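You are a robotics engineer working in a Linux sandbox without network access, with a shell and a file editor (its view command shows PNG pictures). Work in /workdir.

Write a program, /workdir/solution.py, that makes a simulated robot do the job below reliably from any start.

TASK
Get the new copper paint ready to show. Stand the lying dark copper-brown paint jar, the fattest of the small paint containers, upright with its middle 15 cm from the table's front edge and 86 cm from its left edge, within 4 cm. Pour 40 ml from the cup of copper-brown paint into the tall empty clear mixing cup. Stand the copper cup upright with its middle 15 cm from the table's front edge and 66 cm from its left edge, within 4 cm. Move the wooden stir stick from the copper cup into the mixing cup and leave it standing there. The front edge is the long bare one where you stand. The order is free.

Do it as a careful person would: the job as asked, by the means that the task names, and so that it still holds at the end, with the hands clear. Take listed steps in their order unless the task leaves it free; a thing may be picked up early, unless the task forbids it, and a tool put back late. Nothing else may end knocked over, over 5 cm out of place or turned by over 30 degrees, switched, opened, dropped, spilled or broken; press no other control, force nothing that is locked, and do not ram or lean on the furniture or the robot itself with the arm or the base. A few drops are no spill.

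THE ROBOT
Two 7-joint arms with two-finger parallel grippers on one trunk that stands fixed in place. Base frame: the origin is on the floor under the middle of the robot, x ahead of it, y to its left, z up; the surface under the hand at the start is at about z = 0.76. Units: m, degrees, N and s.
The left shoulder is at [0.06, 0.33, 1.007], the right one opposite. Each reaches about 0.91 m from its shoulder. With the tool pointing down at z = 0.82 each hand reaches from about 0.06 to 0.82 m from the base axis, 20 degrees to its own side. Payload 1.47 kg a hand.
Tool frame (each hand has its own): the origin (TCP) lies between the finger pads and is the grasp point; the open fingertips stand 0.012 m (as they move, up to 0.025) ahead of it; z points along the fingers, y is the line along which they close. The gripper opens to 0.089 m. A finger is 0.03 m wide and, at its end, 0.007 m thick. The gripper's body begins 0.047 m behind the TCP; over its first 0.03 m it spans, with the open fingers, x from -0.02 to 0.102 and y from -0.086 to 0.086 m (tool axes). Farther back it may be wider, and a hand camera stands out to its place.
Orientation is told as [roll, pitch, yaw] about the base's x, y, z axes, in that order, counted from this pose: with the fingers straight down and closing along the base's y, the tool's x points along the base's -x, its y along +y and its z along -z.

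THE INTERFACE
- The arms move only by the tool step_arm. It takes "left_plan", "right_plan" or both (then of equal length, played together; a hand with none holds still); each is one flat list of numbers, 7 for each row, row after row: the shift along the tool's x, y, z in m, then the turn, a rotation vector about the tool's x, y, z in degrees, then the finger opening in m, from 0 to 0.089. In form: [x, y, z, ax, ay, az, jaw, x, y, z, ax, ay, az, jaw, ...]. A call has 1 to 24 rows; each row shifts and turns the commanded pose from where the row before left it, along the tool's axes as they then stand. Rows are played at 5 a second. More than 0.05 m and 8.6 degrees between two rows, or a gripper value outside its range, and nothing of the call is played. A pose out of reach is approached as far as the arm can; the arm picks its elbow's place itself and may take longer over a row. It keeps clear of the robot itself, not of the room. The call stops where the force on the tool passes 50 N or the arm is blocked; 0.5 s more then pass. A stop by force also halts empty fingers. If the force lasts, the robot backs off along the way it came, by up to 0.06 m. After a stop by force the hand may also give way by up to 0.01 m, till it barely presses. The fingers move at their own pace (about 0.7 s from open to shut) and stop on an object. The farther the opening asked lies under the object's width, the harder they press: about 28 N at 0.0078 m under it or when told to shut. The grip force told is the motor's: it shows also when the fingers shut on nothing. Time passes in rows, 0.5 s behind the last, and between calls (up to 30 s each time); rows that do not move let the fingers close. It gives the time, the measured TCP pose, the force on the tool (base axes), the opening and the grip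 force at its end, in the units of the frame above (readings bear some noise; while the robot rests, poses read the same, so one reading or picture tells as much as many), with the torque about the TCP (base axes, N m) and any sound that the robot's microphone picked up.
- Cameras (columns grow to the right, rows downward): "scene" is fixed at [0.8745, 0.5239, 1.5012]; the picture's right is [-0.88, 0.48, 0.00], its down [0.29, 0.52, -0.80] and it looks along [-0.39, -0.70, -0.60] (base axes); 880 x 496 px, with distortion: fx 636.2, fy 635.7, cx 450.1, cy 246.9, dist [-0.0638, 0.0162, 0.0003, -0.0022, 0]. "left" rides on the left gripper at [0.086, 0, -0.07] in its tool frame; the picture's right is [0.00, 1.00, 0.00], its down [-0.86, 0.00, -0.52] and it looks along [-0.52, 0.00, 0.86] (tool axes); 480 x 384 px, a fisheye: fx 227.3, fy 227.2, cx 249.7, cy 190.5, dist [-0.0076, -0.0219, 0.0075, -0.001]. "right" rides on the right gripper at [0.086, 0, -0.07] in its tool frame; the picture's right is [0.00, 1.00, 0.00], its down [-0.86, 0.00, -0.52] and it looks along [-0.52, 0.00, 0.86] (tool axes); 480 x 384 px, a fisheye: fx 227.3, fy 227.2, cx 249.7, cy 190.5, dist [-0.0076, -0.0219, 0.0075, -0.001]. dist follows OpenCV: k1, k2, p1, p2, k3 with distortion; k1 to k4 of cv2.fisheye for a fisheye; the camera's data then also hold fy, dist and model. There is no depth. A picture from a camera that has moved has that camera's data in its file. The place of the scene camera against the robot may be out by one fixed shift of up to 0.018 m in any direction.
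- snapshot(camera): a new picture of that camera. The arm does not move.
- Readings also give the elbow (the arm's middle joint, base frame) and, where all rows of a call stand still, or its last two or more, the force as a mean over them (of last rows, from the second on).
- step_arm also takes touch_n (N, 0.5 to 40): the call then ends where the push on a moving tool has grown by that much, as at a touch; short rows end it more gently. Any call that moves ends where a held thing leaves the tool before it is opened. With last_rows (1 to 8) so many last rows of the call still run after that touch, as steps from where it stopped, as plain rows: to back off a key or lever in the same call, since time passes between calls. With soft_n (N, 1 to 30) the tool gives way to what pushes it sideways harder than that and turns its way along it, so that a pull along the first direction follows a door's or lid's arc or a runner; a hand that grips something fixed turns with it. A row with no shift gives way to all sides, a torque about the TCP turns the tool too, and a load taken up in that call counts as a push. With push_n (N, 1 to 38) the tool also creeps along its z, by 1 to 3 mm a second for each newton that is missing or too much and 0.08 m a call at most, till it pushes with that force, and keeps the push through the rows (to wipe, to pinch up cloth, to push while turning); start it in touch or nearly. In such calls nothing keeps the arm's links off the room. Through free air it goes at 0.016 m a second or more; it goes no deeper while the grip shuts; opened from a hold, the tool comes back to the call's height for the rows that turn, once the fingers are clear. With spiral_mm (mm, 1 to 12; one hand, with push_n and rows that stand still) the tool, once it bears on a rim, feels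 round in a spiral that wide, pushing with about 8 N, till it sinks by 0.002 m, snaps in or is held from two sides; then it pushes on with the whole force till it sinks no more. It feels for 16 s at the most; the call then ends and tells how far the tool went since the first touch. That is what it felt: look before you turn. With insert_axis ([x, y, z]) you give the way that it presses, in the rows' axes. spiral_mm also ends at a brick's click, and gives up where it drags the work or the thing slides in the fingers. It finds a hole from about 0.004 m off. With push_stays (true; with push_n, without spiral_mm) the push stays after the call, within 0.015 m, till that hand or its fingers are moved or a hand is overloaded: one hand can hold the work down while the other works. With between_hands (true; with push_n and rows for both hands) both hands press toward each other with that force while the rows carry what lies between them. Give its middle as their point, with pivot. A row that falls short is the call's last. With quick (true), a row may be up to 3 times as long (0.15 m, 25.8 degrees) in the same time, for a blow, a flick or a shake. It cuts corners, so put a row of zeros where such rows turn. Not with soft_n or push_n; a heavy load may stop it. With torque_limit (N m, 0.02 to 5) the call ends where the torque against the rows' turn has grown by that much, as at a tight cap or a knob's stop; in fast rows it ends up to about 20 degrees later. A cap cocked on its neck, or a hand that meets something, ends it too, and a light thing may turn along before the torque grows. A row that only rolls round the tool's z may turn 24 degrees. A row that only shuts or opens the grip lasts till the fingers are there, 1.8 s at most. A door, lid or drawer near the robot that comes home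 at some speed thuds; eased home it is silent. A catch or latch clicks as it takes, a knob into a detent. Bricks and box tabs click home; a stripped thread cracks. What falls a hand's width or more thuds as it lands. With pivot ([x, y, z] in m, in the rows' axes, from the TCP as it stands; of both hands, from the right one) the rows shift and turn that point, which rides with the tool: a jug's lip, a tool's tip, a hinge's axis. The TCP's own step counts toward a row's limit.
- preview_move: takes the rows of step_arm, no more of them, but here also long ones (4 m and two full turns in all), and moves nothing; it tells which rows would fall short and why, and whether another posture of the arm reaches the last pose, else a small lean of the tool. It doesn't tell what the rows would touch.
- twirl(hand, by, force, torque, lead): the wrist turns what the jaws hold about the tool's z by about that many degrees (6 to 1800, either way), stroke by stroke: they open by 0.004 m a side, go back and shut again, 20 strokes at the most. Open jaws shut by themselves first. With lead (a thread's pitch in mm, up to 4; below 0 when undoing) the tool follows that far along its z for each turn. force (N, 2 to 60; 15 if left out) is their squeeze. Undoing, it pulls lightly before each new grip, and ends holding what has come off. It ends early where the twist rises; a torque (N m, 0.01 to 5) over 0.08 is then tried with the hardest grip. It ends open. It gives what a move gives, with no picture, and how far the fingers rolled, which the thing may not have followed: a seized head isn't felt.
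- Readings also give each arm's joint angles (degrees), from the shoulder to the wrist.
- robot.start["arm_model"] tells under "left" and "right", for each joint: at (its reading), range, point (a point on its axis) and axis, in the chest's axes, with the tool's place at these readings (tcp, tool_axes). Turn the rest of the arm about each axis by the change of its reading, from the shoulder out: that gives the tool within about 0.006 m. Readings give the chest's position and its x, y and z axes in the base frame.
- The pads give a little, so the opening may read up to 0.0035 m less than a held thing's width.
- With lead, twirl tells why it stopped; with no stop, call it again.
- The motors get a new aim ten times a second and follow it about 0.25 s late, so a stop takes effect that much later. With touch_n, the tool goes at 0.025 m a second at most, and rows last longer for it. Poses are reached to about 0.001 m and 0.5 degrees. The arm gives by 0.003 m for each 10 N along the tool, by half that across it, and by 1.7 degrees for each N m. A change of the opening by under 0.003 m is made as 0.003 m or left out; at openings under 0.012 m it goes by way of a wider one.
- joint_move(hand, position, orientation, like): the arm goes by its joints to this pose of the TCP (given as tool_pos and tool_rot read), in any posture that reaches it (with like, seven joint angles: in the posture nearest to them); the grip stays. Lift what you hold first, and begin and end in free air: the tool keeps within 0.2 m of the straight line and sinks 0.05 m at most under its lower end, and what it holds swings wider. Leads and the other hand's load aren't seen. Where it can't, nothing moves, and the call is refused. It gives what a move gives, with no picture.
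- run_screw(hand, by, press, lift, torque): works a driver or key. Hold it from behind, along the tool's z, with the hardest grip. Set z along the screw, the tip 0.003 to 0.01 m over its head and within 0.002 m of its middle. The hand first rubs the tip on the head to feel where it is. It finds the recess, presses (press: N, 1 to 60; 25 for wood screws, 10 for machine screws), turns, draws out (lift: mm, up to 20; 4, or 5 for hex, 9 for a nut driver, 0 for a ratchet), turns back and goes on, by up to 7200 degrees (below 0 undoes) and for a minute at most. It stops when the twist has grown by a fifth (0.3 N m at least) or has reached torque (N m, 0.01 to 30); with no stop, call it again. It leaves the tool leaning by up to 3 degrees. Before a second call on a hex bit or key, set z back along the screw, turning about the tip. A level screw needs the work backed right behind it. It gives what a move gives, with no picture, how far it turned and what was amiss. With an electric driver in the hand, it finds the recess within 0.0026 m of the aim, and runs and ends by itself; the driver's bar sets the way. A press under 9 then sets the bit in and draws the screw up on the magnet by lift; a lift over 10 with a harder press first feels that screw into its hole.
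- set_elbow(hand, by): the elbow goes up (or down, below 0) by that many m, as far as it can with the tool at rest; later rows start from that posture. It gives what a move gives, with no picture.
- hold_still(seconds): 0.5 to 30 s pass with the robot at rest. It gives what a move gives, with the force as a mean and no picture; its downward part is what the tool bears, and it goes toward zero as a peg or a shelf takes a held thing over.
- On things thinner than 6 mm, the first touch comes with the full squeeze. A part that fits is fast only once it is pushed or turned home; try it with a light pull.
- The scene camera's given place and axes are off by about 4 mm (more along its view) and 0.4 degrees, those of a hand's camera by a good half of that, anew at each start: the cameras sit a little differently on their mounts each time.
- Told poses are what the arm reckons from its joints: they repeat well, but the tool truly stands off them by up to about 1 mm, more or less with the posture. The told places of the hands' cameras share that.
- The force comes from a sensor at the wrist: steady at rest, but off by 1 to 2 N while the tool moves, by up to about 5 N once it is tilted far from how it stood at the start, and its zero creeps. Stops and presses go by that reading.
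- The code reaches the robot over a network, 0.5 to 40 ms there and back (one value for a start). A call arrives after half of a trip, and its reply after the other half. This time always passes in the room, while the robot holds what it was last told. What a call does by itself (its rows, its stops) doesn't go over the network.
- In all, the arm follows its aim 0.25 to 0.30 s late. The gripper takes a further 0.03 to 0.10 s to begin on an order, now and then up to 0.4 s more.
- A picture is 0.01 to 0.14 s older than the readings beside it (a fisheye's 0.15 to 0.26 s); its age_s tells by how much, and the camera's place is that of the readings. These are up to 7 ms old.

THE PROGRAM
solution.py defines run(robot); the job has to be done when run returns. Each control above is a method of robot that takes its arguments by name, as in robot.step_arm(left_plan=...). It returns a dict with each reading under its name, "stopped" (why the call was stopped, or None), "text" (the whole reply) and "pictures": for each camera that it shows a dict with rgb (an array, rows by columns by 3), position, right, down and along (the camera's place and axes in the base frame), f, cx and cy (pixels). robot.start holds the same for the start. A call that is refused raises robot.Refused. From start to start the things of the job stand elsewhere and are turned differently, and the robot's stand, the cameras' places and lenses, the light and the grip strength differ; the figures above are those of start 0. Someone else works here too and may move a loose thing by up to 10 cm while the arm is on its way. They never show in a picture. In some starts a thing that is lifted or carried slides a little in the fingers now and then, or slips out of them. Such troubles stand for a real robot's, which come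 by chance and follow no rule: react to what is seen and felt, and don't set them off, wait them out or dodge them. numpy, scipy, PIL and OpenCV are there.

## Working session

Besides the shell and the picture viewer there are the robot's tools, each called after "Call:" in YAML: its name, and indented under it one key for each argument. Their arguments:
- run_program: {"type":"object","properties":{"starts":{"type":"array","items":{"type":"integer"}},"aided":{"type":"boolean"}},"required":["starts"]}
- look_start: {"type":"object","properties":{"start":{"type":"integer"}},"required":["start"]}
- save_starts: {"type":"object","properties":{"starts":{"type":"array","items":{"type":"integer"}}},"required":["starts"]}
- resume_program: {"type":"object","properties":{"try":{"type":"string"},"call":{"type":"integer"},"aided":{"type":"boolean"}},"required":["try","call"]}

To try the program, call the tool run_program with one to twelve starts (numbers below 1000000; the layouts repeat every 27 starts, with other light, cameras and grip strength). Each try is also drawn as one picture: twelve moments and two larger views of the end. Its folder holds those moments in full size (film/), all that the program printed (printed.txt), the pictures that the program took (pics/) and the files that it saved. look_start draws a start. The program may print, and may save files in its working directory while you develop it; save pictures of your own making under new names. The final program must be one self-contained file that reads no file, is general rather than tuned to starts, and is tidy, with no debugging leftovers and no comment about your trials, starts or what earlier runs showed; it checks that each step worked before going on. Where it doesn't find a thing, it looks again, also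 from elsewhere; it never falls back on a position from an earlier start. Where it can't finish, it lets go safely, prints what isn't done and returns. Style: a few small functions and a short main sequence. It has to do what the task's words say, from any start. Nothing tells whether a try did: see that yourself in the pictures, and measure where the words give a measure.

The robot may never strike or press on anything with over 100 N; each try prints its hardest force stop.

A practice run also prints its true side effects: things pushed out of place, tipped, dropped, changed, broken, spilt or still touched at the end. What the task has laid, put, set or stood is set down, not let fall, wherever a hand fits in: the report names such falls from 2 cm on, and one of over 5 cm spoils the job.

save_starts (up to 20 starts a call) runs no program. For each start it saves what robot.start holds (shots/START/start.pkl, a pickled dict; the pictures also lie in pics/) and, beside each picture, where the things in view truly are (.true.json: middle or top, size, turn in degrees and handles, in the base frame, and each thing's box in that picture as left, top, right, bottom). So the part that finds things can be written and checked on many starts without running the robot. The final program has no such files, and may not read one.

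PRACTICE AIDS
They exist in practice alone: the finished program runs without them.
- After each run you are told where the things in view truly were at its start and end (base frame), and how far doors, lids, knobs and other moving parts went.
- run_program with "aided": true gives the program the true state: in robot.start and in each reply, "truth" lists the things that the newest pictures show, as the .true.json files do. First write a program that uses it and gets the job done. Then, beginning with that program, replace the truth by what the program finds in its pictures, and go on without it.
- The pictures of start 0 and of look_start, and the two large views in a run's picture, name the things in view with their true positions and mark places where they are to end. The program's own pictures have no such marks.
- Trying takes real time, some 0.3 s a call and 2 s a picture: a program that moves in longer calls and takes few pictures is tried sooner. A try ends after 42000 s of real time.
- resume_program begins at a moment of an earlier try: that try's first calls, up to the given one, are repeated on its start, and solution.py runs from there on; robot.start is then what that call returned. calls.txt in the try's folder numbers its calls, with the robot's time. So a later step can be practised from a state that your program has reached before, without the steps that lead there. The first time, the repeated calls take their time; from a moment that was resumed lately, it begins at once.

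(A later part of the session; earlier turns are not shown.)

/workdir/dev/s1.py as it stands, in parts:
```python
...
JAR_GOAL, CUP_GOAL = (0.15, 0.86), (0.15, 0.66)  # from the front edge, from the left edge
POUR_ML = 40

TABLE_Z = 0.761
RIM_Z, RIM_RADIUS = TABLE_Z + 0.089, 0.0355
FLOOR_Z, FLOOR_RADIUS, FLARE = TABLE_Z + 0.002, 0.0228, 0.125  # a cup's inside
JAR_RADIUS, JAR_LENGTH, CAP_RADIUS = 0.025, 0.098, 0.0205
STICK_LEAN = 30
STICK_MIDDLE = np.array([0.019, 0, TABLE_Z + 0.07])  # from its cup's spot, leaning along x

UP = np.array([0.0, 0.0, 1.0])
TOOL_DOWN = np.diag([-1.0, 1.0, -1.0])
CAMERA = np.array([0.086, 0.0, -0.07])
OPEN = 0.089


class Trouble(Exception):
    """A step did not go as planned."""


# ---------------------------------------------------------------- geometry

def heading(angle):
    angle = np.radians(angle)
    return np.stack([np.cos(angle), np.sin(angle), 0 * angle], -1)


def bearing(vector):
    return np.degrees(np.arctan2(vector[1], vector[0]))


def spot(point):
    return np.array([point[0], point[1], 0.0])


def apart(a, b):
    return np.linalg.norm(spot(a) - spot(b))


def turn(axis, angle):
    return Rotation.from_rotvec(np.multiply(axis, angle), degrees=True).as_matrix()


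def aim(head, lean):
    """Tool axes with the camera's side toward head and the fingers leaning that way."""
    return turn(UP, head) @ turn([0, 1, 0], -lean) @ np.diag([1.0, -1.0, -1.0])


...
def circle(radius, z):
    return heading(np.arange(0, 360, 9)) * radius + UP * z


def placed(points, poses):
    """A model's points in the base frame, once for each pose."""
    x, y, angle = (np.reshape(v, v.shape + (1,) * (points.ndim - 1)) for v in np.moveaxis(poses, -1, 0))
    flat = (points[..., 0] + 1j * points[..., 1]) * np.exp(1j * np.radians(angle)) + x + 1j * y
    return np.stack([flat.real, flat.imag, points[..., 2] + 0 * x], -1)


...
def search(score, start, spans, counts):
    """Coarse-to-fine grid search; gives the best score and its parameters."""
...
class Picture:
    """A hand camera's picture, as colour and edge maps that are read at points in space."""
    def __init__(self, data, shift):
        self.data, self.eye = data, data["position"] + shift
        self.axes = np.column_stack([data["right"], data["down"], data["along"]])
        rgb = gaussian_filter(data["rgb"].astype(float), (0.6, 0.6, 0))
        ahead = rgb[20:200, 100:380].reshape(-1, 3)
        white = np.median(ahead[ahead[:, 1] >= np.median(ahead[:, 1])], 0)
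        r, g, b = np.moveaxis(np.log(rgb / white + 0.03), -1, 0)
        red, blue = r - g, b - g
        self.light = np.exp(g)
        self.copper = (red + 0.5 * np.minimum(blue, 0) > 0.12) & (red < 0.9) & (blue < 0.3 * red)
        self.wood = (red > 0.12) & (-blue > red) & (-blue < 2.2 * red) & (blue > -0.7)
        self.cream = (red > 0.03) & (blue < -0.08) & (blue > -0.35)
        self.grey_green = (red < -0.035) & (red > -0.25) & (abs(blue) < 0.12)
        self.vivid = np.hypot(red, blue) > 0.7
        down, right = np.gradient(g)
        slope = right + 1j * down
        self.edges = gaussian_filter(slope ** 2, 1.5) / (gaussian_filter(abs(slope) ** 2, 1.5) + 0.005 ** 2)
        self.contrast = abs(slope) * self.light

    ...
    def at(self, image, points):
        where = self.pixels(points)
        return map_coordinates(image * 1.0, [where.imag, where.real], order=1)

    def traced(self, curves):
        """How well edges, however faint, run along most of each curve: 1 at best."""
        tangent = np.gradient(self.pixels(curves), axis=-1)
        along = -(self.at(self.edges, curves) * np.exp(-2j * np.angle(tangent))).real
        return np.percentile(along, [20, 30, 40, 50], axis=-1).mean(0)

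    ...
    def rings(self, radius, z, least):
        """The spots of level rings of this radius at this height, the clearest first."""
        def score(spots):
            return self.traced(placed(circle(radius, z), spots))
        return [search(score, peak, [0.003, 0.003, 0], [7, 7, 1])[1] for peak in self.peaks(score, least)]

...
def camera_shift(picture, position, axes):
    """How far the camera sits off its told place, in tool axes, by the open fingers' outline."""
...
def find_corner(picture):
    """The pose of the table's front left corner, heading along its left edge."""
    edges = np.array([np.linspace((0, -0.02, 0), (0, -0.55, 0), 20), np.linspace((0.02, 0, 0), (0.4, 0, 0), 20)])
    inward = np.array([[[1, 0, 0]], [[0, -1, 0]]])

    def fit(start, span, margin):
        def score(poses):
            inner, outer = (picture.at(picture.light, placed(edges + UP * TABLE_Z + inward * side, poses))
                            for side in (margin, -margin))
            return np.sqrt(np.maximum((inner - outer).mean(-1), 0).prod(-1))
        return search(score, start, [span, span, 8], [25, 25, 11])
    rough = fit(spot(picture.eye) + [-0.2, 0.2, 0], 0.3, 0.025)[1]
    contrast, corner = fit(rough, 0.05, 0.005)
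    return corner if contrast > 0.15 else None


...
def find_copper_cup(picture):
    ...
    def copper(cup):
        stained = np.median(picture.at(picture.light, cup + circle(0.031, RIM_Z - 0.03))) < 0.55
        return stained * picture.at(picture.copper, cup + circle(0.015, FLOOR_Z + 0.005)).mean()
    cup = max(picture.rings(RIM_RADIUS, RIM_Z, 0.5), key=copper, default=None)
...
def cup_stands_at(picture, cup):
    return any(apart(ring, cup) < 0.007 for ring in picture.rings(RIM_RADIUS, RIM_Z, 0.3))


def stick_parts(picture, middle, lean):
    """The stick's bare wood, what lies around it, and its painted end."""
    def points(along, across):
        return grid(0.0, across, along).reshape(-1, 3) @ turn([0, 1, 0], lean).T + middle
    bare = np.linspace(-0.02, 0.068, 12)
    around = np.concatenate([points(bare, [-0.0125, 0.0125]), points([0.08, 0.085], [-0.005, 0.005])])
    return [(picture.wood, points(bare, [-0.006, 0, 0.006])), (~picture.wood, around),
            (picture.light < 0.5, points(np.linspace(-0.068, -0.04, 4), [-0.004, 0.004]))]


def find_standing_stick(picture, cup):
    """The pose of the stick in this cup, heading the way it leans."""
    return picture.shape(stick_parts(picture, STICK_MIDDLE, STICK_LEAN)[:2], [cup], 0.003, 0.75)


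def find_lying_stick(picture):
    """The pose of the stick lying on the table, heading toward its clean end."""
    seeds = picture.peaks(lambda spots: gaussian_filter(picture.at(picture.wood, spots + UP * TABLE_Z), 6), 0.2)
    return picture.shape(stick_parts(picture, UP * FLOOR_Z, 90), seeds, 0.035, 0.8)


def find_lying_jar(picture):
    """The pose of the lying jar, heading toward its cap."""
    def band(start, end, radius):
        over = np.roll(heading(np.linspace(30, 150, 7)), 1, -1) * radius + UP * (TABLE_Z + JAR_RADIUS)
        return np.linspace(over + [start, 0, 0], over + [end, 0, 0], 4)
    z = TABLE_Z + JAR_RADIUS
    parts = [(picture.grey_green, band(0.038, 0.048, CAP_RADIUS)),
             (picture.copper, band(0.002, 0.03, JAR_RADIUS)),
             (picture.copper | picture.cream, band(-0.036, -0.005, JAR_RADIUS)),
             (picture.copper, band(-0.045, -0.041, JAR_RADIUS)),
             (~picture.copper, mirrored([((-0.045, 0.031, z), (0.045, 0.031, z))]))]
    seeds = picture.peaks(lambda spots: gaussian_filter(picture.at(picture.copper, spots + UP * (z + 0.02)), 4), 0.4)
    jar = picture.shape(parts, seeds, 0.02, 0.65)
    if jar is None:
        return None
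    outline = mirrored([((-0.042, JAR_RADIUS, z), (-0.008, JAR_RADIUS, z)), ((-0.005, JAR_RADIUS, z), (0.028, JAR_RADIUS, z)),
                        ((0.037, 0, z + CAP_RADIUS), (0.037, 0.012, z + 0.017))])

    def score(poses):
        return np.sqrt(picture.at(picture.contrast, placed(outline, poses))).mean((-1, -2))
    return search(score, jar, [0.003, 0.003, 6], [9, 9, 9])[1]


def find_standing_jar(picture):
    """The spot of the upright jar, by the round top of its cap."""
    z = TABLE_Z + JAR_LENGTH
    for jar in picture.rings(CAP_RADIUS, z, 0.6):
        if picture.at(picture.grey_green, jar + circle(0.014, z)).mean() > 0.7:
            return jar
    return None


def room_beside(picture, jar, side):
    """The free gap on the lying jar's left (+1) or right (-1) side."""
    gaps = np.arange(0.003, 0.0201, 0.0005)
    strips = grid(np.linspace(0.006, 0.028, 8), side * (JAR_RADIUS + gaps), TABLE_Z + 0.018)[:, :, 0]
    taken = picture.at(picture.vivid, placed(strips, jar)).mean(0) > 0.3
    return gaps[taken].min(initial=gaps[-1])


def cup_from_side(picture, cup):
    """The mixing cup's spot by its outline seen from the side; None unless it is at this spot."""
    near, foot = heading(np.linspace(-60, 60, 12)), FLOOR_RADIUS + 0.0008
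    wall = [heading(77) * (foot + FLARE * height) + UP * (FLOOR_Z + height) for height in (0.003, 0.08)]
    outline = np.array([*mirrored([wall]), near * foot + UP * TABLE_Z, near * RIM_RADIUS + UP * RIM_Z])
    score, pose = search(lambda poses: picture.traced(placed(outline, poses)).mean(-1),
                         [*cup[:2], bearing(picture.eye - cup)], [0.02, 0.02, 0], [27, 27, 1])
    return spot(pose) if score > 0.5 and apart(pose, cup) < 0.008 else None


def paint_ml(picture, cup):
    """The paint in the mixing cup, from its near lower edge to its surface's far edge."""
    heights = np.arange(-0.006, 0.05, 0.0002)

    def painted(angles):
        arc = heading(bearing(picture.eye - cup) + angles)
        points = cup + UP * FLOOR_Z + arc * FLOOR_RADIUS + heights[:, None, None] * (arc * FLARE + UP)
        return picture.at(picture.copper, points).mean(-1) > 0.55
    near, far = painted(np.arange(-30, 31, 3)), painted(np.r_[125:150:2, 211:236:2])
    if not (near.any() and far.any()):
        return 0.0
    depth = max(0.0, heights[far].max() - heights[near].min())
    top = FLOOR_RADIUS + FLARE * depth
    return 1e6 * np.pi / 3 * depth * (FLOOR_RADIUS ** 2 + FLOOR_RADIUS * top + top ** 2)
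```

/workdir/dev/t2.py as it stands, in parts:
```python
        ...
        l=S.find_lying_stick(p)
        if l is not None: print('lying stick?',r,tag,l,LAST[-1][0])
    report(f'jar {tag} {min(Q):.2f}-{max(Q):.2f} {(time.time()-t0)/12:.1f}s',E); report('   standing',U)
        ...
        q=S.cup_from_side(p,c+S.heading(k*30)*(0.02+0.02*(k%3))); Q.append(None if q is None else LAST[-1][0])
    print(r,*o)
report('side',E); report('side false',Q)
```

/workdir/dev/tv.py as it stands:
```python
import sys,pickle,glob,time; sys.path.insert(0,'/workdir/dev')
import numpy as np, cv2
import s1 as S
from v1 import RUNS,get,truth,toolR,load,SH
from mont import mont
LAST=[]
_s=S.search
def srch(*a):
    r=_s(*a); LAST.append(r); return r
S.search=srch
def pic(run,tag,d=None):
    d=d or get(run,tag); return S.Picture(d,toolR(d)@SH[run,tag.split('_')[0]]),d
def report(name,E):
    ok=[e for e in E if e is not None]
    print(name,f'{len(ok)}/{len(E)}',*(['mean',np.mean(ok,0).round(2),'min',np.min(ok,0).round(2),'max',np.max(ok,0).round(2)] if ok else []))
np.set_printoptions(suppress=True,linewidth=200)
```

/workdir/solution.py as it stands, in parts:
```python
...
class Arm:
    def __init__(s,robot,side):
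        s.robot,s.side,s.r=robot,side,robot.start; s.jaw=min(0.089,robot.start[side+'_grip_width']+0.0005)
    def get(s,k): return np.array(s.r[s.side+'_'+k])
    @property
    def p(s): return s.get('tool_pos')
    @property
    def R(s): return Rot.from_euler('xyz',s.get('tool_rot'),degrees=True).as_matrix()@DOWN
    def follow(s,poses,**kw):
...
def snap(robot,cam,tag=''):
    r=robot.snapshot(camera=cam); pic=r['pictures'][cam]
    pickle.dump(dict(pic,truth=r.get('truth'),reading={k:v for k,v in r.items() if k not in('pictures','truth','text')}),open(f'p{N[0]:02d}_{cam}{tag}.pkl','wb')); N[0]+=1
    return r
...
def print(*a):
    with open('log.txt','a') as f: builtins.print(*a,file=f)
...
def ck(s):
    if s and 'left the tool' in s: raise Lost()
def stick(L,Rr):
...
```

View /workdir/v/a.png

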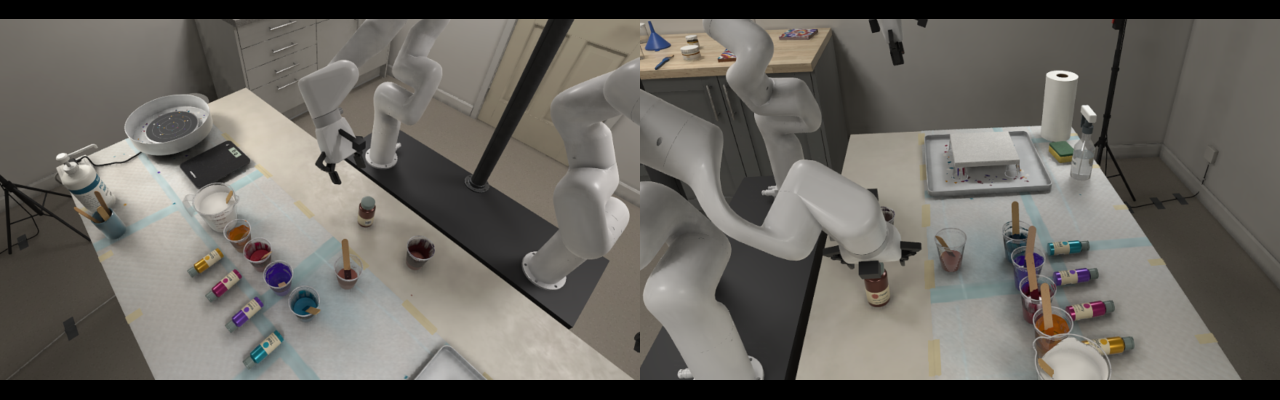

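```bash
cd /workdir; cat > dev/ed.py <<'EOF'
class Ed:
    def __init__(s,f): s.f=f; s.t=open(f).read()
    def rep(s,a,b):
        assert s.t.count(a)==1,(s.t.count(a),a)
        s.t=s.t.replace(a,b)
    def between(s,a,b,new):
        i=s.t.index(a); j=s.t.index(b,i) if b else len(s.t); s.t=s.t[:i]+new+s.t[j:]
    def save(s): open(s.f,'w').write(s.t)
EOF
python - <<'EOF'
import sys; sys.path.insert(0,'dev')
from ed import Ed
e=Ed('dev/s1.py')
e.t=e.t.replace('0.0103','0.0107')
e.rep("(picture.copper | picture.cream, band(-0.036, -0.005, JAR_RADIUS))","(picture.cream, band(-0.034, -0.004, JAR_RADIUS))")
e.rep("self.cream = (red > 0.03) & (blue < -0.08) & (blue > -0.35)","self.cream = (red > 0) & (blue < -0.06) & (blue > -0.35) & ~self.copper")
e.rep('''    return [(picture.wood, points(bare, [-0.006, 0, 0.006])), (~picture.wood, around),
            (picture.light < 0.5, points(np.linspace(-0.068, -0.04, 4), [-0.004, 0.004]))]''',
'''    return [(picture.wood, points(bare, [-0.006, 0, 0.006])), (~picture.wood, around),
            (picture.light < 0.5, points(painted, [-0.005, 0.005])),
            (picture.light > 0.6, points(painted, [-0.014, 0.014]))]''')
e.rep("    bare = np.linspace(-0.02, 0.068, 12)\n","    bare, painted = np.linspace(-0.02, 0.068, 12), np.linspace(-0.068, -0.04, 4)\n")
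e.rep('''"""The stick's bare wood, what lies around it, and its painted end."""''','''"""The stick's bare wood and what lies around it; then the same for its painted end."""''')
e.rep('''        stained = np.median(picture.at(picture.light, cup + circle(0.031, RIM_Z - 0.03))) < 0.55
        return stained * picture.at(picture.copper, cup + circle(0.015, FLOOR_Z + 0.005)).mean()''',
'''        wall, paint = cup + circle(0.031, RIM_Z - 0.03), cup + circle(0.015, FLOOR_Z + 0.005)
        stained = np.median(picture.at(picture.light, wall)) < 0.55
        other = picture.at(picture.vivid & ~picture.copper, cup + circle(0.02, RIM_Z)).mean()
        return stained * picture.at(picture.copper, paint).mean() - other''')
e.rep("picture.rings(CAP_RADIUS, z, 0.6)","picture.rings(CAP_RADIUS, z, 0.65)")
e.between('''    score, pose = search(lambda poses: picture.traced(placed(outline, poses))''','def paint_ml','''    toward = bearing(picture.eye - cup)
    score, pose = search(lambda poses: picture.traced(placed(outline, poses)).mean(-1),
                         [*cup[:2], toward], [0.025, 0.025, 0], [33, 33, 1])
    nearer, aside, _ = (spot(pose) - cup) @ turn(UP, toward)
    if score < 0.45 or abs(nearer) > 0.014 or abs(aside) > 0.007:
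        return None
    return cup + heading(toward + 90) * aside


''')
e.save()
EOF
sed -i "s/        if l is not None: print('lying stick?',r,tag,l,LAST\[-1\]\[0\])/        if l is not None: print('lying stick?',r,tag,l.round(2),round(max(a for a,b in LAST),2))/; s/    print(r,\*o)/    if r[-1] in '17': print(r,*o)/" dev/t2.py; python dev/t1.py | grep copper & python dev/t2.py > v/t2.txt; wait; grep -v "^stick" v/t2.txt
```

```text
left_survey copper paint cup stands 12 12/12 mean [2.   1.81 0.86] min [-1.38 -0.8   0.82] max [4.05 4.17 0.89]
left_mix copper paint cup stands 12 8/12 mean [-1.99 -1.34  0.71] min [-3.41 -4.62  0.65] max [-0.59  0.46  0.78]
left_cup copper paint cup stands 12 12/12 mean [1.72 2.08 0.87] min [-0.56  0.32  0.86] max [4.07 3.37 0.89]
left_stickpre copper paint cup stands 12 0/12
left_cup2 copper paint cup stands 12 12/12 mean [0.95 2.46 0.9 ] min [ 0.09 -1.53  0.88] max [1.74 4.33 0.93]
left_cuppre copper paint cup stands 12 0/12
left_cupset copper paint cup stands 12 12/12 mean [1.33 1.95 0.89] min [-0.03  0.12  0.87] max [2.54 3.95 0.91]
lying stick? runs/009_start2 left_survey [  0.68   0.22 -96.64] 0.86
lying stick? runs/009_start22 left_survey [  0.68   0.15 -98.85] 0.82
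lying stick? runs/009_start7 left_survey [   0.74    0.15 -108.3 ] 0.82
jar left_survey 0.43-0.87 0.3s 9/12 mean [ -1.6    3.19 -22.07   9.39  13.33] min [ -32.04   -2.4  -171.81    3.      3.  ] max [ 4.17  8.73 -1.51 20.   20.  ]
   standing 0/12
jar right_survey 0.68-0.90 0.5s 12/12 mean [-2.62 -0.62 -1.66 10.42 13.38] min [ -33.03  -11.85 -178.48    5.5    10.  ] max [  5.1    3.21 158.55  20.    16.5 ]
   standing 0/12
lying stick? runs/009_start22 right_jar [  0.64   0.07 -81.86] 0.82
lying stick? runs/009_start8 right_jar [  0.65   0.04 -76.32] 0.87
jar right_jar 0.90-0.95 0.3s 12/12 mean [ 2.11  1.26  0.05  7.42 14.71] min [ 0.73 -0.85 -1.34  3.   13.  ] max [ 4.24  3.29  1.42  9.   16.5 ]
   standing 0/12
jar right_jarpre 0.88-0.93 0.3s 12/12 mean [-0.64  0.58 -0.41  8.71 14.5 ] min [-1.32 -0.79 -1.46  8.   13.5 ] max [ 0.68  1.67  0.68 12.   16.  ]
   standing 0/12
jar right_jarre 0.08-0.39 0.2s 0/12
   standing 0/12
jar right_jarset 0.00-0.33 0.2s 0/12
   standing 12/12 mean [-1.04 -0.82  0.89] min [-2.14 -2.27  0.87] max [0.06 0.88 0.91]
lying stick? runs/009_start4 left_cupset [  0.59  -0.15 118.16] 0.84
lying stick? runs/009_start7 left_cupset [  0.64  -0.1  119.48] 0.84
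lying stick? runs/009_start8 left_cupset [  0.56  -0.15 115.02] 0.84
jar left_cupset 0.00-0.42 0.3s 0/12
   standing 0/12
lying stick? runs/009_start2 left_cup2 [   0.49   -0.01 -130.24] 0.88
lying stick? runs/009_start25 left_cup2 [   0.49   -0.19 -126.76] 0.87
lying stick? runs/009_start5 left_cup2 [   0.49   -0.16 -131.93] 0.83
lying stick? runs/009_start6 left_cup2 [   0.48   -0.1  -130.2 ] 0.89
lying stick? runs/009_start7 left_cup2 [   0.47   -0.08 -130.78] 0.87
lying stick? runs/009_start9 left_cup2 [   0.49   -0.13 -128.74] 0.84
jar left_cup2 0.39-0.69 0.3s 3/12 mean [-10.76  36.67   7.55  14.33  20.  ] min [-11.48  29.    -0.27   3.    20.  ] max [-9.74 47.94 12.   20.   20.  ]
   standing 0/12
runs/009_start1 0.0 0.0 0.0 0.0 14.0 25.0 35.6 44.6 48.8
runs/009_start7 0.0 0.0 0.0 16.2 25.4 37.6 48.0 51.8
side 105/105 mean [ 0.81 -0.22  0.75] min [-1.61 -1.01  0.6 ] max [3.57 0.42 0.85]
side false 5/144 mean 0.77 min 0.76 max 0.79
```

```bash
cd /workdir; python - <<'EOF'
import sys; sys.path.insert(0,'dev')
from ed import Ed
e=Ed('dev/s1.py')
e.rep("seeds, 0.035, 0.8)","seeds, 0.035, 0.85)")
e.rep("[-0.2, 0.2, 0], 0.3","[-0.15, 0.25, 0], 0.3")
e.between("UP = np.array","class Trouble",'''UP = np.array([0.0, 0.0, 1.0])
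TOOL_DOWN = np.diag([-1.0, 1.0, -1.0])
CAMERA, FINGERTIPS = np.array([0.086, 0, -0.07]), np.array([0, 0, 0.022])  # tool axes
OPEN = 0.089
TRAVEL_Z, CLOSE_VIEW_Z, WIDE_VIEW_Z = TABLE_Z + 0.2, TABLE_Z + 0.3, TABLE_Z + 0.43
LIFT = UP * 0.15  # takes a held thing over the cups and their sticks
LOOKOUTS = {"left": [(0.56, 0.02), (0.38, 0.05), (0.68, 0.2), (0.5, -0.15), (0.45, 0.3)],
            "right": [(0.72, -0.2), (0.42, -0.2), (0.7, -0.42), (0.58, 0.0), (0.4, -0.45)]}


''')
e.rep("POUR_ML = 40\n","POUR_ML, POUR_TOLERANCE_ML = 40, 3\nATTEMPTS = 4\n")
e.save()
EOF
cat > dev/s2.py <<'EOF'


# ---------------------------------------------------------------- moving

class Arm:
    """One arm with its gripper and its camera."""

    def __init__(self, robot, side):
        self.robot, self.side, self.reply = robot, side, robot.start
        mirror = [1, 1 if side == "left" else -1, 1]
        self.shoulder = np.array([0.06, 0.33, 1.007]) * mirror
        self.home = np.array([0.44, 0.38, 1.1]) * mirror, aim(0, 28)
        self.jaw, self.camera_shift = OPEN, np.zeros(3)
        self.taken = None  # where the held thing was picked up: position, axes, opening
        self.least_width = 0.0
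        self.picture, self.seen = None, {}

    def read(self, name):
        return np.array(self.reply[f"{self.side}_{name}"])

    @property
    def position(self):
        return self.read("tool_pos")

    @property
    def axes(self):
        return Rotation.from_euler("xyz", self.read("tool_rot"), degrees=True).as_matrix() @ TOOL_DOWN

    def outward(self, point):
        return bearing(spot(point) - self.shoulder)

    def facing(self, pose):
        """The pose's heading or its opposite, whichever points away from the shoulder."""
        return pose[2] + 180 * (heading(pose[2]) @ heading(self.outward(pose)) < 0)

    def reaching(self, point, head, part, lean=10):
        """The most upright tool pose within reach that brings a part of the hand to a point."""
        for lean in range(lean, 61):
            axes = aim(head, lean)
            position = point - axes @ part
            x, y, z = (self.shoulder - position) @ axes
            if np.hypot(np.hypot(x, y) - 0.076, z + 0.247) < 0.625:  # from shoulder to wrist
                break
        return position, axes

    def follow(self, poses, **options):
        """Play tool poses as rows; tells whether something stopped the arm."""
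        rows = [[*((there - here) @ axes), *Rotation.from_matrix(axes.T @ turned).as_rotvec(degrees=True), self.jaw]
                for (here, axes), (there, turned) in zip([(self.position, self.axes)] + poses, poses)]
        for first in range(0, len(rows), 24):
            plan = np.ravel(rows[first:first + 24]).tolist()
            self.reply = self.robot.step_arm(**{f"{self.side}_plan": plan}, **options)
            stopped = self.reply["stopped"] or ""
            if self.taken and ("left the tool" in stopped or self.read("grip_width") < self.least_width):
                self.taken = None
                raise Trouble("the held thing slipped out of the fingers")
            if stopped:
                return True
        return False

    def line(self, position, axes, step):
        here, start = self.position, self.axes
        swing = Rotation.from_matrix(axes @ start.T).as_rotvec(degrees=True)
        count = int(max(np.linalg.norm(position - here) / step, np.linalg.norm(swing) / 7)) + 1
        return [(here + (position - here) * part, turn(swing, part) @ start) for part in np.arange(1, count + 1) / count]

    def arrive(self, poses, **options):
        """Follow poses, and make sure that the last one is reached."""
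        if self.follow(poses, **options):
            raise Trouble(f"the {self.side} hand met something: {self.reply['stopped']}")
        if np.linalg.norm(self.position - poses[-1][0]) > 0.008 or abs(self.axes - poses[-1][1]).max() > 0.08:
            raise Trouble(f"the {self.side} hand fell short of {poses[-1][0].round(2)}")

    def move(self, position, axes, step=0.015, **options):
        self.arrive(self.line(position, axes, step), **options)

    def travel(self, position, axes):
        """Go to a pose by way of a height that clears the things on the table."""
        step = 0.025 if self.taken else 0.045
        if self.position[2] < TRAVEL_Z - 0.02:
            self.follow(self.line(spot(self.position) + UP * TRAVEL_Z, self.axes, step))
        if position[2] < TRAVEL_Z - 0.02:
            self.move(spot(position) + UP * TRAVEL_Z, axes, step)
        if np.linalg.norm(self.position - position) > 0.004 or abs(self.axes - axes).max() > 0.03:
            self.move(position, axes, step)

    def set_jaw(self, jaw):
        self.jaw = jaw
        self.follow([(self.position, self.axes)])

    def grasp(self, jaws, width, margin):
        """Close by these openings on a thing, and check by its width that it is held."""
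        opening = self.jaw
        for jaw in jaws:
            self.set_jaw(jaw)
        if abs(self.read("grip_width") - width) > margin:
            self.release(opening)
            raise Trouble("the fingers did not close on the thing")
        self.taken, self.least_width = (self.position, self.axes, opening), width - margin

    def release(self, jaw):
        self.taken = None
        self.set_jaw(jaw)
        self.follow(self.line(self.position - self.axes[:, 2] * 0.07, self.axes, 0.015))

    def touch_down(self, position, axes):
        """Lower the hand to about this pose, until it or its load meets the table."""
        self.move(position + UP * 0.025, axes, 0.02)
        if not self.follow(self.line(position - UP * 0.015, axes, 0.003), touch_n=3.5):
            raise Trouble("the table was not felt")
        if self.position[2] > position[2] + 0.021:
            raise Trouble("something lies in the way")

    def put_back(self):
        """Set a held thing down where it was picked up."""
        position, axes, opening = self.taken
        for stage in ((spot(self.position) + UP * position[2] + LIFT, self.axes), (position + LIFT, axes)):
            self.follow(self.line(*stage, 0.025))
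        self.follow(self.line(position, axes, 0.008), touch_n=4)
        self.release(opening)

    def park(self):
        self.travel(*self.home)

    def unfold(self):
        """Go home by the joints, with the wrist in mid range, and check the camera's mount."""
        position, axes = self.home
        self.reply = self.robot.joint_move(
            hand=self.side, position=position.tolist(), like=[0, -20, 0, 110, 0, 90, 0],
            orientation=Rotation.from_matrix(axes @ TOOL_DOWN).as_euler("xyz", degrees=True).tolist())
        self.set_jaw(OPEN)
        self.camera_shift += camera_shift(self.look(), self.position, self.axes)

    def look(self):
        data = self.robot.snapshot(camera=self.side)["pictures"][self.side]
        self.picture = Picture(data, self.axes @ self.camera_shift)
        return self.picture

    def look_down(self, where, z):
        if not self.taken:
            self.jaw = OPEN
        self.travel(*self.reaching(spot(where) + UP * z, self.outward(where), CAMERA))
        return self.look()

    def locate(self, find, z=CLOSE_VIEW_Z):
        """Look where a thing was last seen, then all around, until it shows from straight above."""
        views = [(where, WIDE_VIEW_Z) for where in LOOKOUTS[self.side]]
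        for view in ([(self.seen[find], z)] if find in self.seen else []) + views:
            for _ in range(3):
                found = find(self.look_down(*view))
                if found is None or apart(found, self.shoulder) > 0.88:
                    break
                if view[1] == z and apart(found, view[0]) < 0.03:
                    self.seen[find] = found
                    return found
                view = found, z
        raise Trouble(f"cannot {find.__name__.replace('_', ' ')}")


# ---------------------------------------------------------------- the stick

def stick_in_cup(cup, direction, lean):
    """The middle and the axes (z along it, y across its face) of a stick standing in a cup."""
    return spot(cup) + turn(UP, direction) @ STICK_MIDDLE, turn(UP, direction) @ turn([0, 1, 0], lean)


def take_standing_stick(arm, cup, stick):
    middle, frame = stick_in_cup(stick, stick[2], STICK_LEAN)
    across = arm.facing(stick + [0, 0, 90]) - stick[2]
    position, axes = middle + frame[:, 2] * 0.072, frame @ aim(across, 22)
    arm.jaw = 0.03
    arm.travel(position + frame[:, 2] * 0.06, axes)
    if not cup_stands_at(arm.look(), cup):
        raise Trouble("the copper cup has moved")
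    arm.move(position, axes)
    arm.grasp([0.0], 0.002, 0.0013)
    return middle, frame


def take_fallen_stick(arm):
    stick = arm.locate(find_lying_stick)
    middle, frame = spot(stick) + UP * TABLE_Z, turn(UP, stick[2]) @ turn([0, 1, 0], 90)
    end, head = middle + frame[:, 2] * 0.058, arm.facing(stick)
    arm.jaw = 0.034
    arm.travel(*arm.reaching(end + LIFT * 1.1, head, FINGERTIPS, lean=0))
    arm.touch_down(*arm.reaching(end, head, FINGERTIPS, lean=0))
    arm.grasp([0.012], 0.017, 0.004)
    return middle, frame


def stick_is_moved(job):
    job.right.park()
    cup = job.left.locate(find_mixing_cup)
    return find_standing_stick(job.left.picture, cup) is not None


def move_stick(job):
    """Stand the stick in the mixing cup, leaning away from where the paint will be poured."""
    arm = job.left
    cup = arm.locate(find_copper_cup)
    stick = find_standing_stick(arm.picture, cup)
    middle, frame = take_fallen_stick(arm) if stick is None else take_standing_stick(arm, cup, stick)
    offset, grip = (arm.position - middle) @ frame, frame.T @ arm.axes
    arm.follow(arm.line(arm.position + LIFT, arm.axes, 0.02))
    cup = arm.seen[find_mixing_cup]
    for _ in range(ATTEMPTS):
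        middle, frame = stick_in_cup(cup, -120, STICK_LEAN - 4)
        frame = max(frame, frame @ turn(UP, 180), key=lambda f: (f @ grip)[:, 2] @ (heading(arm.outward(cup)) - UP))
        position, axes = middle + frame @ offset + UP * 0.005, frame @ grip
        arm.travel(position + LIFT, axes)
        if cup_stands_at(arm.look(), cup):
            arm.move(position, axes)
            return arm.release(0.024)
        cup = arm.locate(find_mixing_cup, WIDE_VIEW_Z)
    raise Trouble("the mixing cup does not stay in its place")


# ---------------------------------------------------------------- the paint and its cup

CUP_LEAN, POUR_HEAD = 63, -80
RIM_IN_TOOL = np.array([0.009, 0, 0.037]) @ aim(0, CUP_LEAN)  # the middle of the held cup's rim


def cup_pose(cup):
    """The tool pose that holds, from the side, a cup standing at this spot."""
    axes = aim(np.interp(cup[0], [0.4, 0.62], [-105, -65]), CUP_LEAN)
    return spot(cup) + UP * RIM_Z - axes @ RIM_IN_TOOL, axes


def pour_pose(mixing_cup, tilt):
    """The tool pose that tips the held cup sideways, with its lip over the mixing cup."""
    tipping = turn(heading(POUR_HEAD), -tilt)
    axes = tipping @ aim(POUR_HEAD, CUP_LEAN)
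    lip = mixing_cup - heading(POUR_HEAD + 45) * 0.006 + UP * (RIM_Z + np.interp(tilt, [0, 40, 62], [0.15, 0.085, 0.037]))
    return lip - tipping @ heading(POUR_HEAD + 90) * RIM_RADIUS - axes @ RIM_IN_TOOL, axes


def take_cup(arm, cup):
    position, axes = cup_pose(cup)
    back = -spot(axes[:, 2])
    arm.travel(position - axes[:, 2] * 0.08, axes)
    if not cup_stands_at(arm.look(), cup):
        raise Trouble("the copper cup has moved")
    arm.move(position, axes)
    arm.grasp([0.072, 0.0578], 0.063, 0.0048)
    arm.move(position + UP * 0.012 + back * 0.016, axes, 0.01)
    arm.move(position + LIFT + back * 0.045, axes, 0.02)


def put_cup(arm, goal):
    position, axes = cup_pose(goal)
    arm.move(position + LIFT, axes, 0.02)
    arm.touch_down(position, axes)
    arm.release(OPEN)
    arm.seen[find_copper_cup] = goal


def watch_cup(arm, cup):
    """Bring the camera low beside the cup, where it sees the level through the wall."""
    axes = aim(-105, -42)
    arm.travel(cup + heading(-105) * 0.135 + UP * RIM_Z, axes)
    arm.move(cup + heading(-105) * 0.085 + UP * (TABLE_Z + 0.065), axes)


def measure_paint(job, cup, wait):
    job.robot.hold_still(seconds=wait)
    seen = cup_from_side(job.right.look(), cup)
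    if seen is None:
        raise Trouble("the mixing cup has moved")
    job.poured = paint_ml(job.right.picture, seen)


def tip_cup(arm, cup, start, end):
    tilts = np.linspace(start, end, int(abs(end - start) / 3) + 3)[1:]
    arm.arrive([pour_pose(cup, tilt) for tilt in tilts])
    return end


def dose(job, cup):
    """Tip the held cup by ever smaller steps until the level, with what still runs, is right."""
    job.left.travel(*pour_pose(cup, 0))
    measure_paint(job, cup, 0.5)
    tilt, step = 0, 48
    try:
        while tilt + step < 100:
            before = job.poured
            tilt = tip_cup(job.left, cup, tilt, tilt + step)
            measure_paint(job, cup, 2.5)
            rise = max(job.poured - before, 0)
            missing = POUR_ML - job.poured - 0.4 * rise
            if missing < 0.8:
                break
            step = np.clip(missing / 6, 0.4 if rise > 0.7 else 1.2, 3)
    finally:
        tip_cup(job.left, cup, tilt, 0)
    measure_paint(job, cup, 1.0)


def paint_is_poured(job):
    return job.poured > POUR_ML - POUR_TOLERANCE_ML


def pour_paint(job):
    mixing_cup = job.left.locate(find_mixing_cup)
    copper_cup = job.left.locate(find_copper_cup)
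    if find_standing_stick(job.left.picture, copper_cup) is not None:
        raise Trouble("the stick would fall out of the copper cup")
    watch_cup(job.right, mixing_cup)
    measure_paint(job, mixing_cup, 0.5)
    if not paint_is_poured(job):
        take_cup(job.left, copper_cup)
        dose(job, mixing_cup)
        put_cup(job.left, job.cup_goal)
    job.right.release(OPEN)


def cup_is_placed(job):
    job.right.park()
    return apart(job.left.locate(find_copper_cup), job.cup_goal) < 0.025


def place_cup(job):
    take_cup(job.left, job.left.seen[find_copper_cup])
    put_cup(job.left, job.cup_goal)


# ---------------------------------------------------------------- the jar

JAR_HEAD, JAR_LEAN = 105, 54
JAR_IN_TOOL = np.array([0.009, 0, -0.008]) @ aim(0, JAR_LEAN)  # the middle of the jar held to stand


def jar_pose(middle, lean):
    axes = aim(JAR_HEAD, lean)
    return middle - axes @ JAR_IN_TOOL, axes


def find_jar(picture):
    jar = find_standing_jar(picture)
    return find_lying_jar(picture) if jar is None else jar


def take_lying_jar(arm, jar):
    """Slip the fingers down between the jar and its neighbours, grip and lift; gives the grip."""
    def over(height):
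        grip = spot(jar) + heading(jar[2]) * 0.012 + heading(jar[2] + 90) * (left - right) / 2
        return arm.reaching(grip + UP * (TABLE_Z + JAR_RADIUS - 0.003 + height), arm.facing(jar), FINGERTIPS)
    left, right = (np.clip(room_beside(arm.picture, jar, side) - 0.0085, 0, 0.01) for side in (1, -1))
    arm.jaw = 2 * JAR_RADIUS + max(left + right, 0.005)
    arm.travel(*over(0.15))
    arm.move(*over(0.055), 0.03)
    expected, jar = jar, find_lying_jar(arm.look())
    if jar is None or apart(jar, expected) > 0.01 or heading(jar[2]) @ heading(expected[2]) < 0.98:
        raise Trouble("the jar has moved")
    arm.move(*over(0.02))
    arm.move(*over(0), 0.004, touch_n=15)
    arm.grasp([0.04], 2 * JAR_RADIUS, 0.005)
    grip = turn(UP, -jar[2]) @ (arm.position - spot(jar)) * [1, 0, 1], turn(UP, -jar[2]) @ arm.axes
    arm.arrive([over(height) for height in np.linspace(0.01, 0.16, 10)])
    return grip


def jar_is_placed(job):
    job.left.park()
    jar = job.right.locate(find_jar)
    return find_standing_jar(job.right.picture) is not None and apart(jar, job.jar_goal) < 0.025


def place_jar(job):
    """Lay the jar on the bare table, where the hand can take it from the cap's side; then stand it up."""
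    arm, jar = job.right, job.right.seen[find_jar]
    standing = UP * (TABLE_Z + JAR_LENGTH / 2)
    if find_standing_jar(arm.picture) is None:
        offset, axes = (turn(UP, JAR_HEAD) @ part for part in take_lying_jar(arm, jar))
        rest = arm.seen[find_jar] = job.jar_goal + [0.06, -0.12, 0]
        arm.move(rest + offset + LIFT, axes, 0.03)
        arm.touch_down(rest + offset, axes)
        if arm.facing(jar) != jar[2]:  # held the other way round: it is taken anew from here
            return arm.release(0.06)
        arm.taken = None
        arm.set_jaw(0.06)
        arm.move(*jar_pose(rest + UP * (TABLE_Z + JAR_RADIUS), JAR_LEAN - 90))
    else:
        position, axes = jar_pose(jar + standing, JAR_LEAN)
        arm.travel(position - axes[:, 2] * 0.07, axes)
        arm.move(position, axes)
    arm.grasp([0.04], 2 * JAR_RADIUS, 0.005)
    arm.move(arm.position + UP * 0.05, arm.axes)
    position, axes = jar_pose(job.jar_goal + standing, JAR_LEAN)
    arm.move(position + UP * 0.035, axes)
    arm.touch_down(position, axes)
    arm.release(OPEN)
    arm.seen[find_jar] = job.jar_goal


# ---------------------------------------------------------------- the job

class Job:
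    def __init__(self, robot):
        self.robot, self.left, self.right = robot, Arm(robot, "left"), Arm(robot, "right")
        self.jar_goal = self.cup_goal = None
        self.poured = 0.0

    def back_off(self):
        """Put down whatever is held and bring both hands clear."""
        for arm in (self.left, self.right):
            try:
                if arm.taken:
                    arm.put_back()
                arm.park()
            except (Trouble, self.robot.Refused) as why:
                print(f"While backing off: {why}")

    def ensure(self, is_done, act):
        """Act until a check shows the step done; tells whether it is."""
        for attempts_left in range(ATTEMPTS, -1, -1):
            try:
                if is_done(self):
                    return True
                if attempts_left:
                    act(self)
            except (Trouble, self.robot.Refused) as why:
                print(f"{act.__name__}: {why}")
                self.back_off()
        return False


def table_is_measured(job):
    return job.cup_goal is not None


def measure_table(job):
    job.left.unfold()
    job.right.unfold()
    for where in [(0.36, 0.42), (0.32, 0.6), (0.45, 0.3)]:
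        corner = find_corner(job.left.look_down(where, WIDE_VIEW_Z))
        if corner is not None:
            goals = np.array([[front, -left, 0] for front, left in (JAR_GOAL, CUP_GOAL)])
            job.jar_goal, job.cup_goal = placed(goals, corner)
            return


STEPS = [("standing the stir stick in the mixing cup", stick_is_moved, move_stick),
         ("pouring the paint", paint_is_poured, pour_paint),
         ("standing the copper cup in its place", cup_is_placed, place_cup),
         ("standing the copper jar in its place", jar_is_placed, place_jar)]


def run(robot):
    job, undone = Job(robot), [name for name, _, _ in STEPS]
    if job.ensure(table_is_measured, measure_table):
        for _ in ("do the steps", "see that they still hold"):
            undone = [name for name, is_done, act in STEPS if not job.ensure(is_done, act)]
    job.back_off()
    if job.poured > POUR_ML + POUR_TOLERANCE_ML:
        undone.append("pouring no more than was asked")
    print(f"Paint in the mixing cup: {job.poured:.0f} ml.")
    print("Not done: " + "; ".join(undone) if undone else "All done.")
EOF
cat > dev/dbg.py <<'EOF'


# ======== dev wrapper
import pickle as _pk
def _log(*a):
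    with open('log.txt','a') as f: print(*a,file=f)
_N=[0]; _SEEN={}
def _wrap():
    import sys
    f0=Arm.follow
    def follow(s,poses,**kw):
        try: return f0(s,poses,**kw)
        finally:
            fr=sys._getframe(1); names=[]
            while fr and len(names)<6 and fr.f_code.co_name!='ensure': names.append(fr.f_code.co_name); fr=fr.f_back
            names=[n for n in names if n not in('arrive','move','g')]
            _log(f't={s.reply["time"]}',s.side,'<'.join(names[:3]),poses[-1][0].round(3),'err mm',((s.position-poses[-1][0])*1e3).round(1),'q',s.read('joint angles').round(),'F',s.read('force'),'w',s.read('grip_width'),s.read('finger_force'),s.reply['stopped'] or '',s.reply.get('sound',''))
    Arm.follow=follow
    def look(s):
        r=s.robot.snapshot(camera=s.side); d=r['pictures'][s.side]; s.picture=Picture(d,s.axes@s.camera_shift)
        _pk.dump(dict(d,shift=s.axes@s.camera_shift,truth=r.get('truth')),open(f'p{_N[0]:02d}_{s.side}.pkl','wb')); _log('PIC',_N[0],s.side); _N[0]+=1
        for t in r.get('truth') or []:
            if 'centre' in t and 'yaw' in t and 'riser' not in t['name'] and 'cap' not in t['name']:
                o=_SEEN.get(t['name'])
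                if o and np.linalg.norm(np.subtract(o['centre'],t['centre']))>0.0025: _log('CHG',t['name'],o['centre'],'->',t['centre'],t['yaw'],t.get('tilt'))
                _SEEN[t['name']]=t
        return s.picture
    Arm.look=look
    def w(n):
        f=globals()[n]
        def g(*a):
            v=f(*a); _log('SEE',n,None if v is None else np.round(v,4)); return v
        g.__name__=n; globals()[n]=g
    for n in 'camera_shift find_corner find_mixing_cup find_copper_cup cup_stands_at find_standing_stick find_lying_stick find_lying_jar find_standing_jar room_beside cup_from_side paint_ml tip_cup'.split():
        if n in globals(): w(n)
    np.set_printoptions(suppress=True,linewidth=200)
_wrap()
EOF
cat dev/s1.py dev/s2.py dev/dbg.py > solution.py; python -c "import solution"; wc -l dev/s1.py dev/s2.py
```

```text
  304 dev/s1.py
  458 dev/s2.py
  762 total
```

Call:
run_program:
  starts: [7]
  aided: false

```text
start 7: the program crashed; ended at 21 s after 18 calls; force stops 0; side effects: none; picture: runs/010_start7/film.png
truly, at the start (base frame, m): copper paint jar middle [0.842, -0.142, 0.787], turned -88.0 degrees; bare table front top [0.367, -0.15, 0.76], turned -90.0 degrees; copper paint cup middle [0.719, 0.105, 0.806], turned -90.0 degrees; empty mixing cup middle [0.579, 0.019, 0.806], turned 90.0 degrees; copper stir stick middle [0.716, 0.124, 0.831], turned -169.0 degrees; cup pour top [0.579, 0.019, 0.766], turned 90.0 degrees; kitchen scale tare button middle [0.539, -0.705, 0.781], slid to -0.0 (shut 0.0, open 0.002); kitchen scale middle [0.625, -0.65, 0.771], turned -90.0 degrees; spinner switch middle [0.508, -0.91, 0.784], turned to -12.0 degrees (shut -12.0, open 12.0); spinner plate middle [0.665, -0.91, 0.819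], turned to -0.0 degrees (shut 0.0, open 360.0); paint spinner middle [0.665, -0.91, 0.815], turned -90.0 degrees; small riser cup middle [0.62, 0.4, 0.788], turned -90.0 degrees; white stir stick middle [0.723, -0.398, 0.825], turned -103.0 degrees
truly, at the end (base frame, m): copper paint jar middle [0.842, -0.142, 0.787], turned -88.0 degrees; bare table front top [0.367, -0.15, 0.76], turned -90.0 degrees; copper paint cup middle [0.719, 0.105, 0.806], turned -90.0 degrees; empty mixing cup middle [0.579, 0.019, 0.806], turned 90.0 degrees; copper stir stick middle [0.716, 0.124, 0.831], turned -169.0 degrees; cup pour top [0.579, 0.019, 0.766], turned 90.0 degrees; teal stir stick middle [0.723, 0.024, 0.831], turned 176.0 degrees; teal paint cup middle [0.721, 0.004, 0.806], turned -90.0 degrees; small riser cup middle [0.62, 0.4, 0.788], turned -90.0 degrees; small riser cup middle [0.79, 0.4, 0.788], turned -90.0 degrees; teal paint bottle middle [0.854, 0.01, 0.778], turned -88.0 degrees; violet stir stick middle [0.733, -0.076, 0.831], turned 161.0 degrees; teal bottle cap middle [0.897, 0.012, 0.778], turned -88.0 degrees; blank canvas middle [0.705, 0.485, 0.819], turned -90.0 degrees; teal bottle lid middle [0.907, 0.012, 0.778], turned to 0.0 degrees (shut 0.0, open 150.0); violet paint cup middle [0.726, -0.094, 0.806], turned -90.0 degrees
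truly, parts that move: kitchen scale tare button slides from 0 (shut) to 2 (open) mm: -0 at the start, -0 to -0 on the way, -0 at the end; spinner switch turns from -12 (shut) to 12 (open) degrees: -12 at the start, -12 to -12 on the way, -12 at the end; spinner plate turns from 0 (shut) to 360 (open) degrees: -0 at the start, -0 to -0 on the way, -0 at the end; teal bottle lid turns from 0 (shut) to 150 (open) degrees: 0 at the start, 0 to 0 on the way, 0 at the end
Traceback (most recent call last):
  File "solution.py", line 757, in run
    undone = [name for name, is_done, act in STEPS if not job.ensure(is_done, act)]
                                                          ~~~~~~~~~~^^^^^^^^^^^^^^
  File "solution.py", line 725, in ensure
    act(self)
    ~~~^^^^^^
  File "solution.py", line 506, in move_stick
    middle, frame = take_fallen_stick(arm) if stick is None else take_standing_stick(arm, cup, stick)
                                                                 ~~~~~~~~~~~~~~~~~~~^^^^^^^^^^^^^^^^^
  File "solution.py", line 477, in take_standing_stick
    if not cup_stands_at(arm.look(), cup):
           ~~~~~~~~~~~~~^^^^^^^^^^^^^^^^^
  File "solution.py", line 794, in g
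    v=f(*a); _log('SEE',n,None if v is None else np.round(v,4)); return v
                                                 ~~~~~~~~^^^^^
numpy._core._exceptions._UFuncOutputCastingError: Cannot cast ufunc 'multiply' output from dtype('float64') to dtype('bool') with casting rule 'same_kind'
```

```bash
cd /workdir; sed -i 's/np.round(v,4)/np.round(v*1.0,4)/' dev/dbg.py; cat dev/s1.py dev/s2.py dev/dbg.py > solution.py
```

```text
(no output)
```

Call:
run_program:
  starts: [7]
  aided: true

```text
start 7: the program ran to its end; ended at 196 s after 125 calls; force stops 0; side effects: none; picture: runs/011_start7/film.png
truly, at the start (base frame, m): copper paint jar middle [0.842, -0.142, 0.787], turned -88.0 degrees; bare table front top [0.367, -0.15, 0.76], turned -90.0 degrees; copper paint cup middle [0.719, 0.105, 0.806], turned -90.0 degrees; empty mixing cup middle [0.579, 0.019, 0.806], turned 90.0 degrees; copper stir stick middle [0.716, 0.124, 0.831], turned -169.0 degrees; cup pour top [0.579, 0.019, 0.766], turned 90.0 degrees; kitchen scale tare button middle [0.539, -0.705, 0.781], slid to -0.0 (shut 0.0, open 0.002); kitchen scale middle [0.625, -0.65, 0.771], turned -90.0 degrees; spinner switch middle [0.508, -0.91, 0.784], turned to -12.0 degrees (shut -12.0, open 12.0); spinner plate middle [0.665, -0.91, 0.819], turned to -0.0 degrees (shut 0.0, open 360.0); paint spinner middle [0.665, -0.91, 0.815], turned -90.0 degrees; small riser cup middle [0.62, 0.4, 0.788], turned -90.0 degrees; white stir stick middle [0.723, -0.398, 0.825], turned -103.0 degrees
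truly, at the end (base frame, m): copper paint jar middle [0.386, -0.104, 0.809], turned 15.0 degrees; bare table front top [0.367, -0.15, 0.76], turned -90.0 degrees; copper paint cup middle [0.384, 0.091, 0.804], turned -129.0 degrees; empty mixing cup middle [0.579, 0.019, 0.806], turned 90.0 degrees; copper stir stick middle [0.569, 0.003, 0.83], turned 149.0 degrees; cup pour top [0.579, 0.019, 0.766], turned 90.0 degrees; small riser cup middle [0.62, 0.4, 0.788], turned -90.0 degrees; copper jar cap middle [0.386, -0.104, 0.854], turned 15.0 degrees; white stir stick middle [0.723, -0.398, 0.825], turned -103.0 degrees; blank canvas middle [0.705, 0.485, 0.819], turned -90.0 degrees; small riser cup middle [0.62, 0.57, 0.788], turned -90.0 degrees; measuring jug middle [0.747, -0.415, 0.822], turned 133.0 degrees; gold stir stick middle [0.731, -0.261, 0.831], turned -173.0 degrees; gold paint cup middle [0.733, -0.28, 0.806], turned -90.0 degrees; drip tray middle [0.705, 0.485, 0.773], turned -90.0 degrees; berry stir stick middle [0.723, -0.17, 0.83], turned -170.0 degrees
truly, parts that move: kitchen scale tare button slides from 0 (shut) to 2 (open) mm: -0 at the start, -0 to -0 on the way, -0 at the end; spinner switch turns from -12 (shut) to 12 (open) degrees: -12 at the start, -12 to -12 on the way, -12 at the end; spinner plate turns from 0 (shut) to 360 (open) degrees: -0 at the start, -0 to -0 on the way, -0 at the end; teal bottle lid turns from 0 (shut) to 150 (open) degrees: 0 at the start, 0 to 0 on the way, 0 at the end; berry bottle lid turns from 0 (shut) to 150 (open) degrees: 0 at the start, 0 to 0 on the way, 0 at the end; violet bottle lid turns from 0 (shut) to 150 (open) degrees: 0 at the start, 0 to 0 on the way, 0 at the end
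Paint in the mixing cup: 44 ml.
Not done: pouring no more than was asked
```

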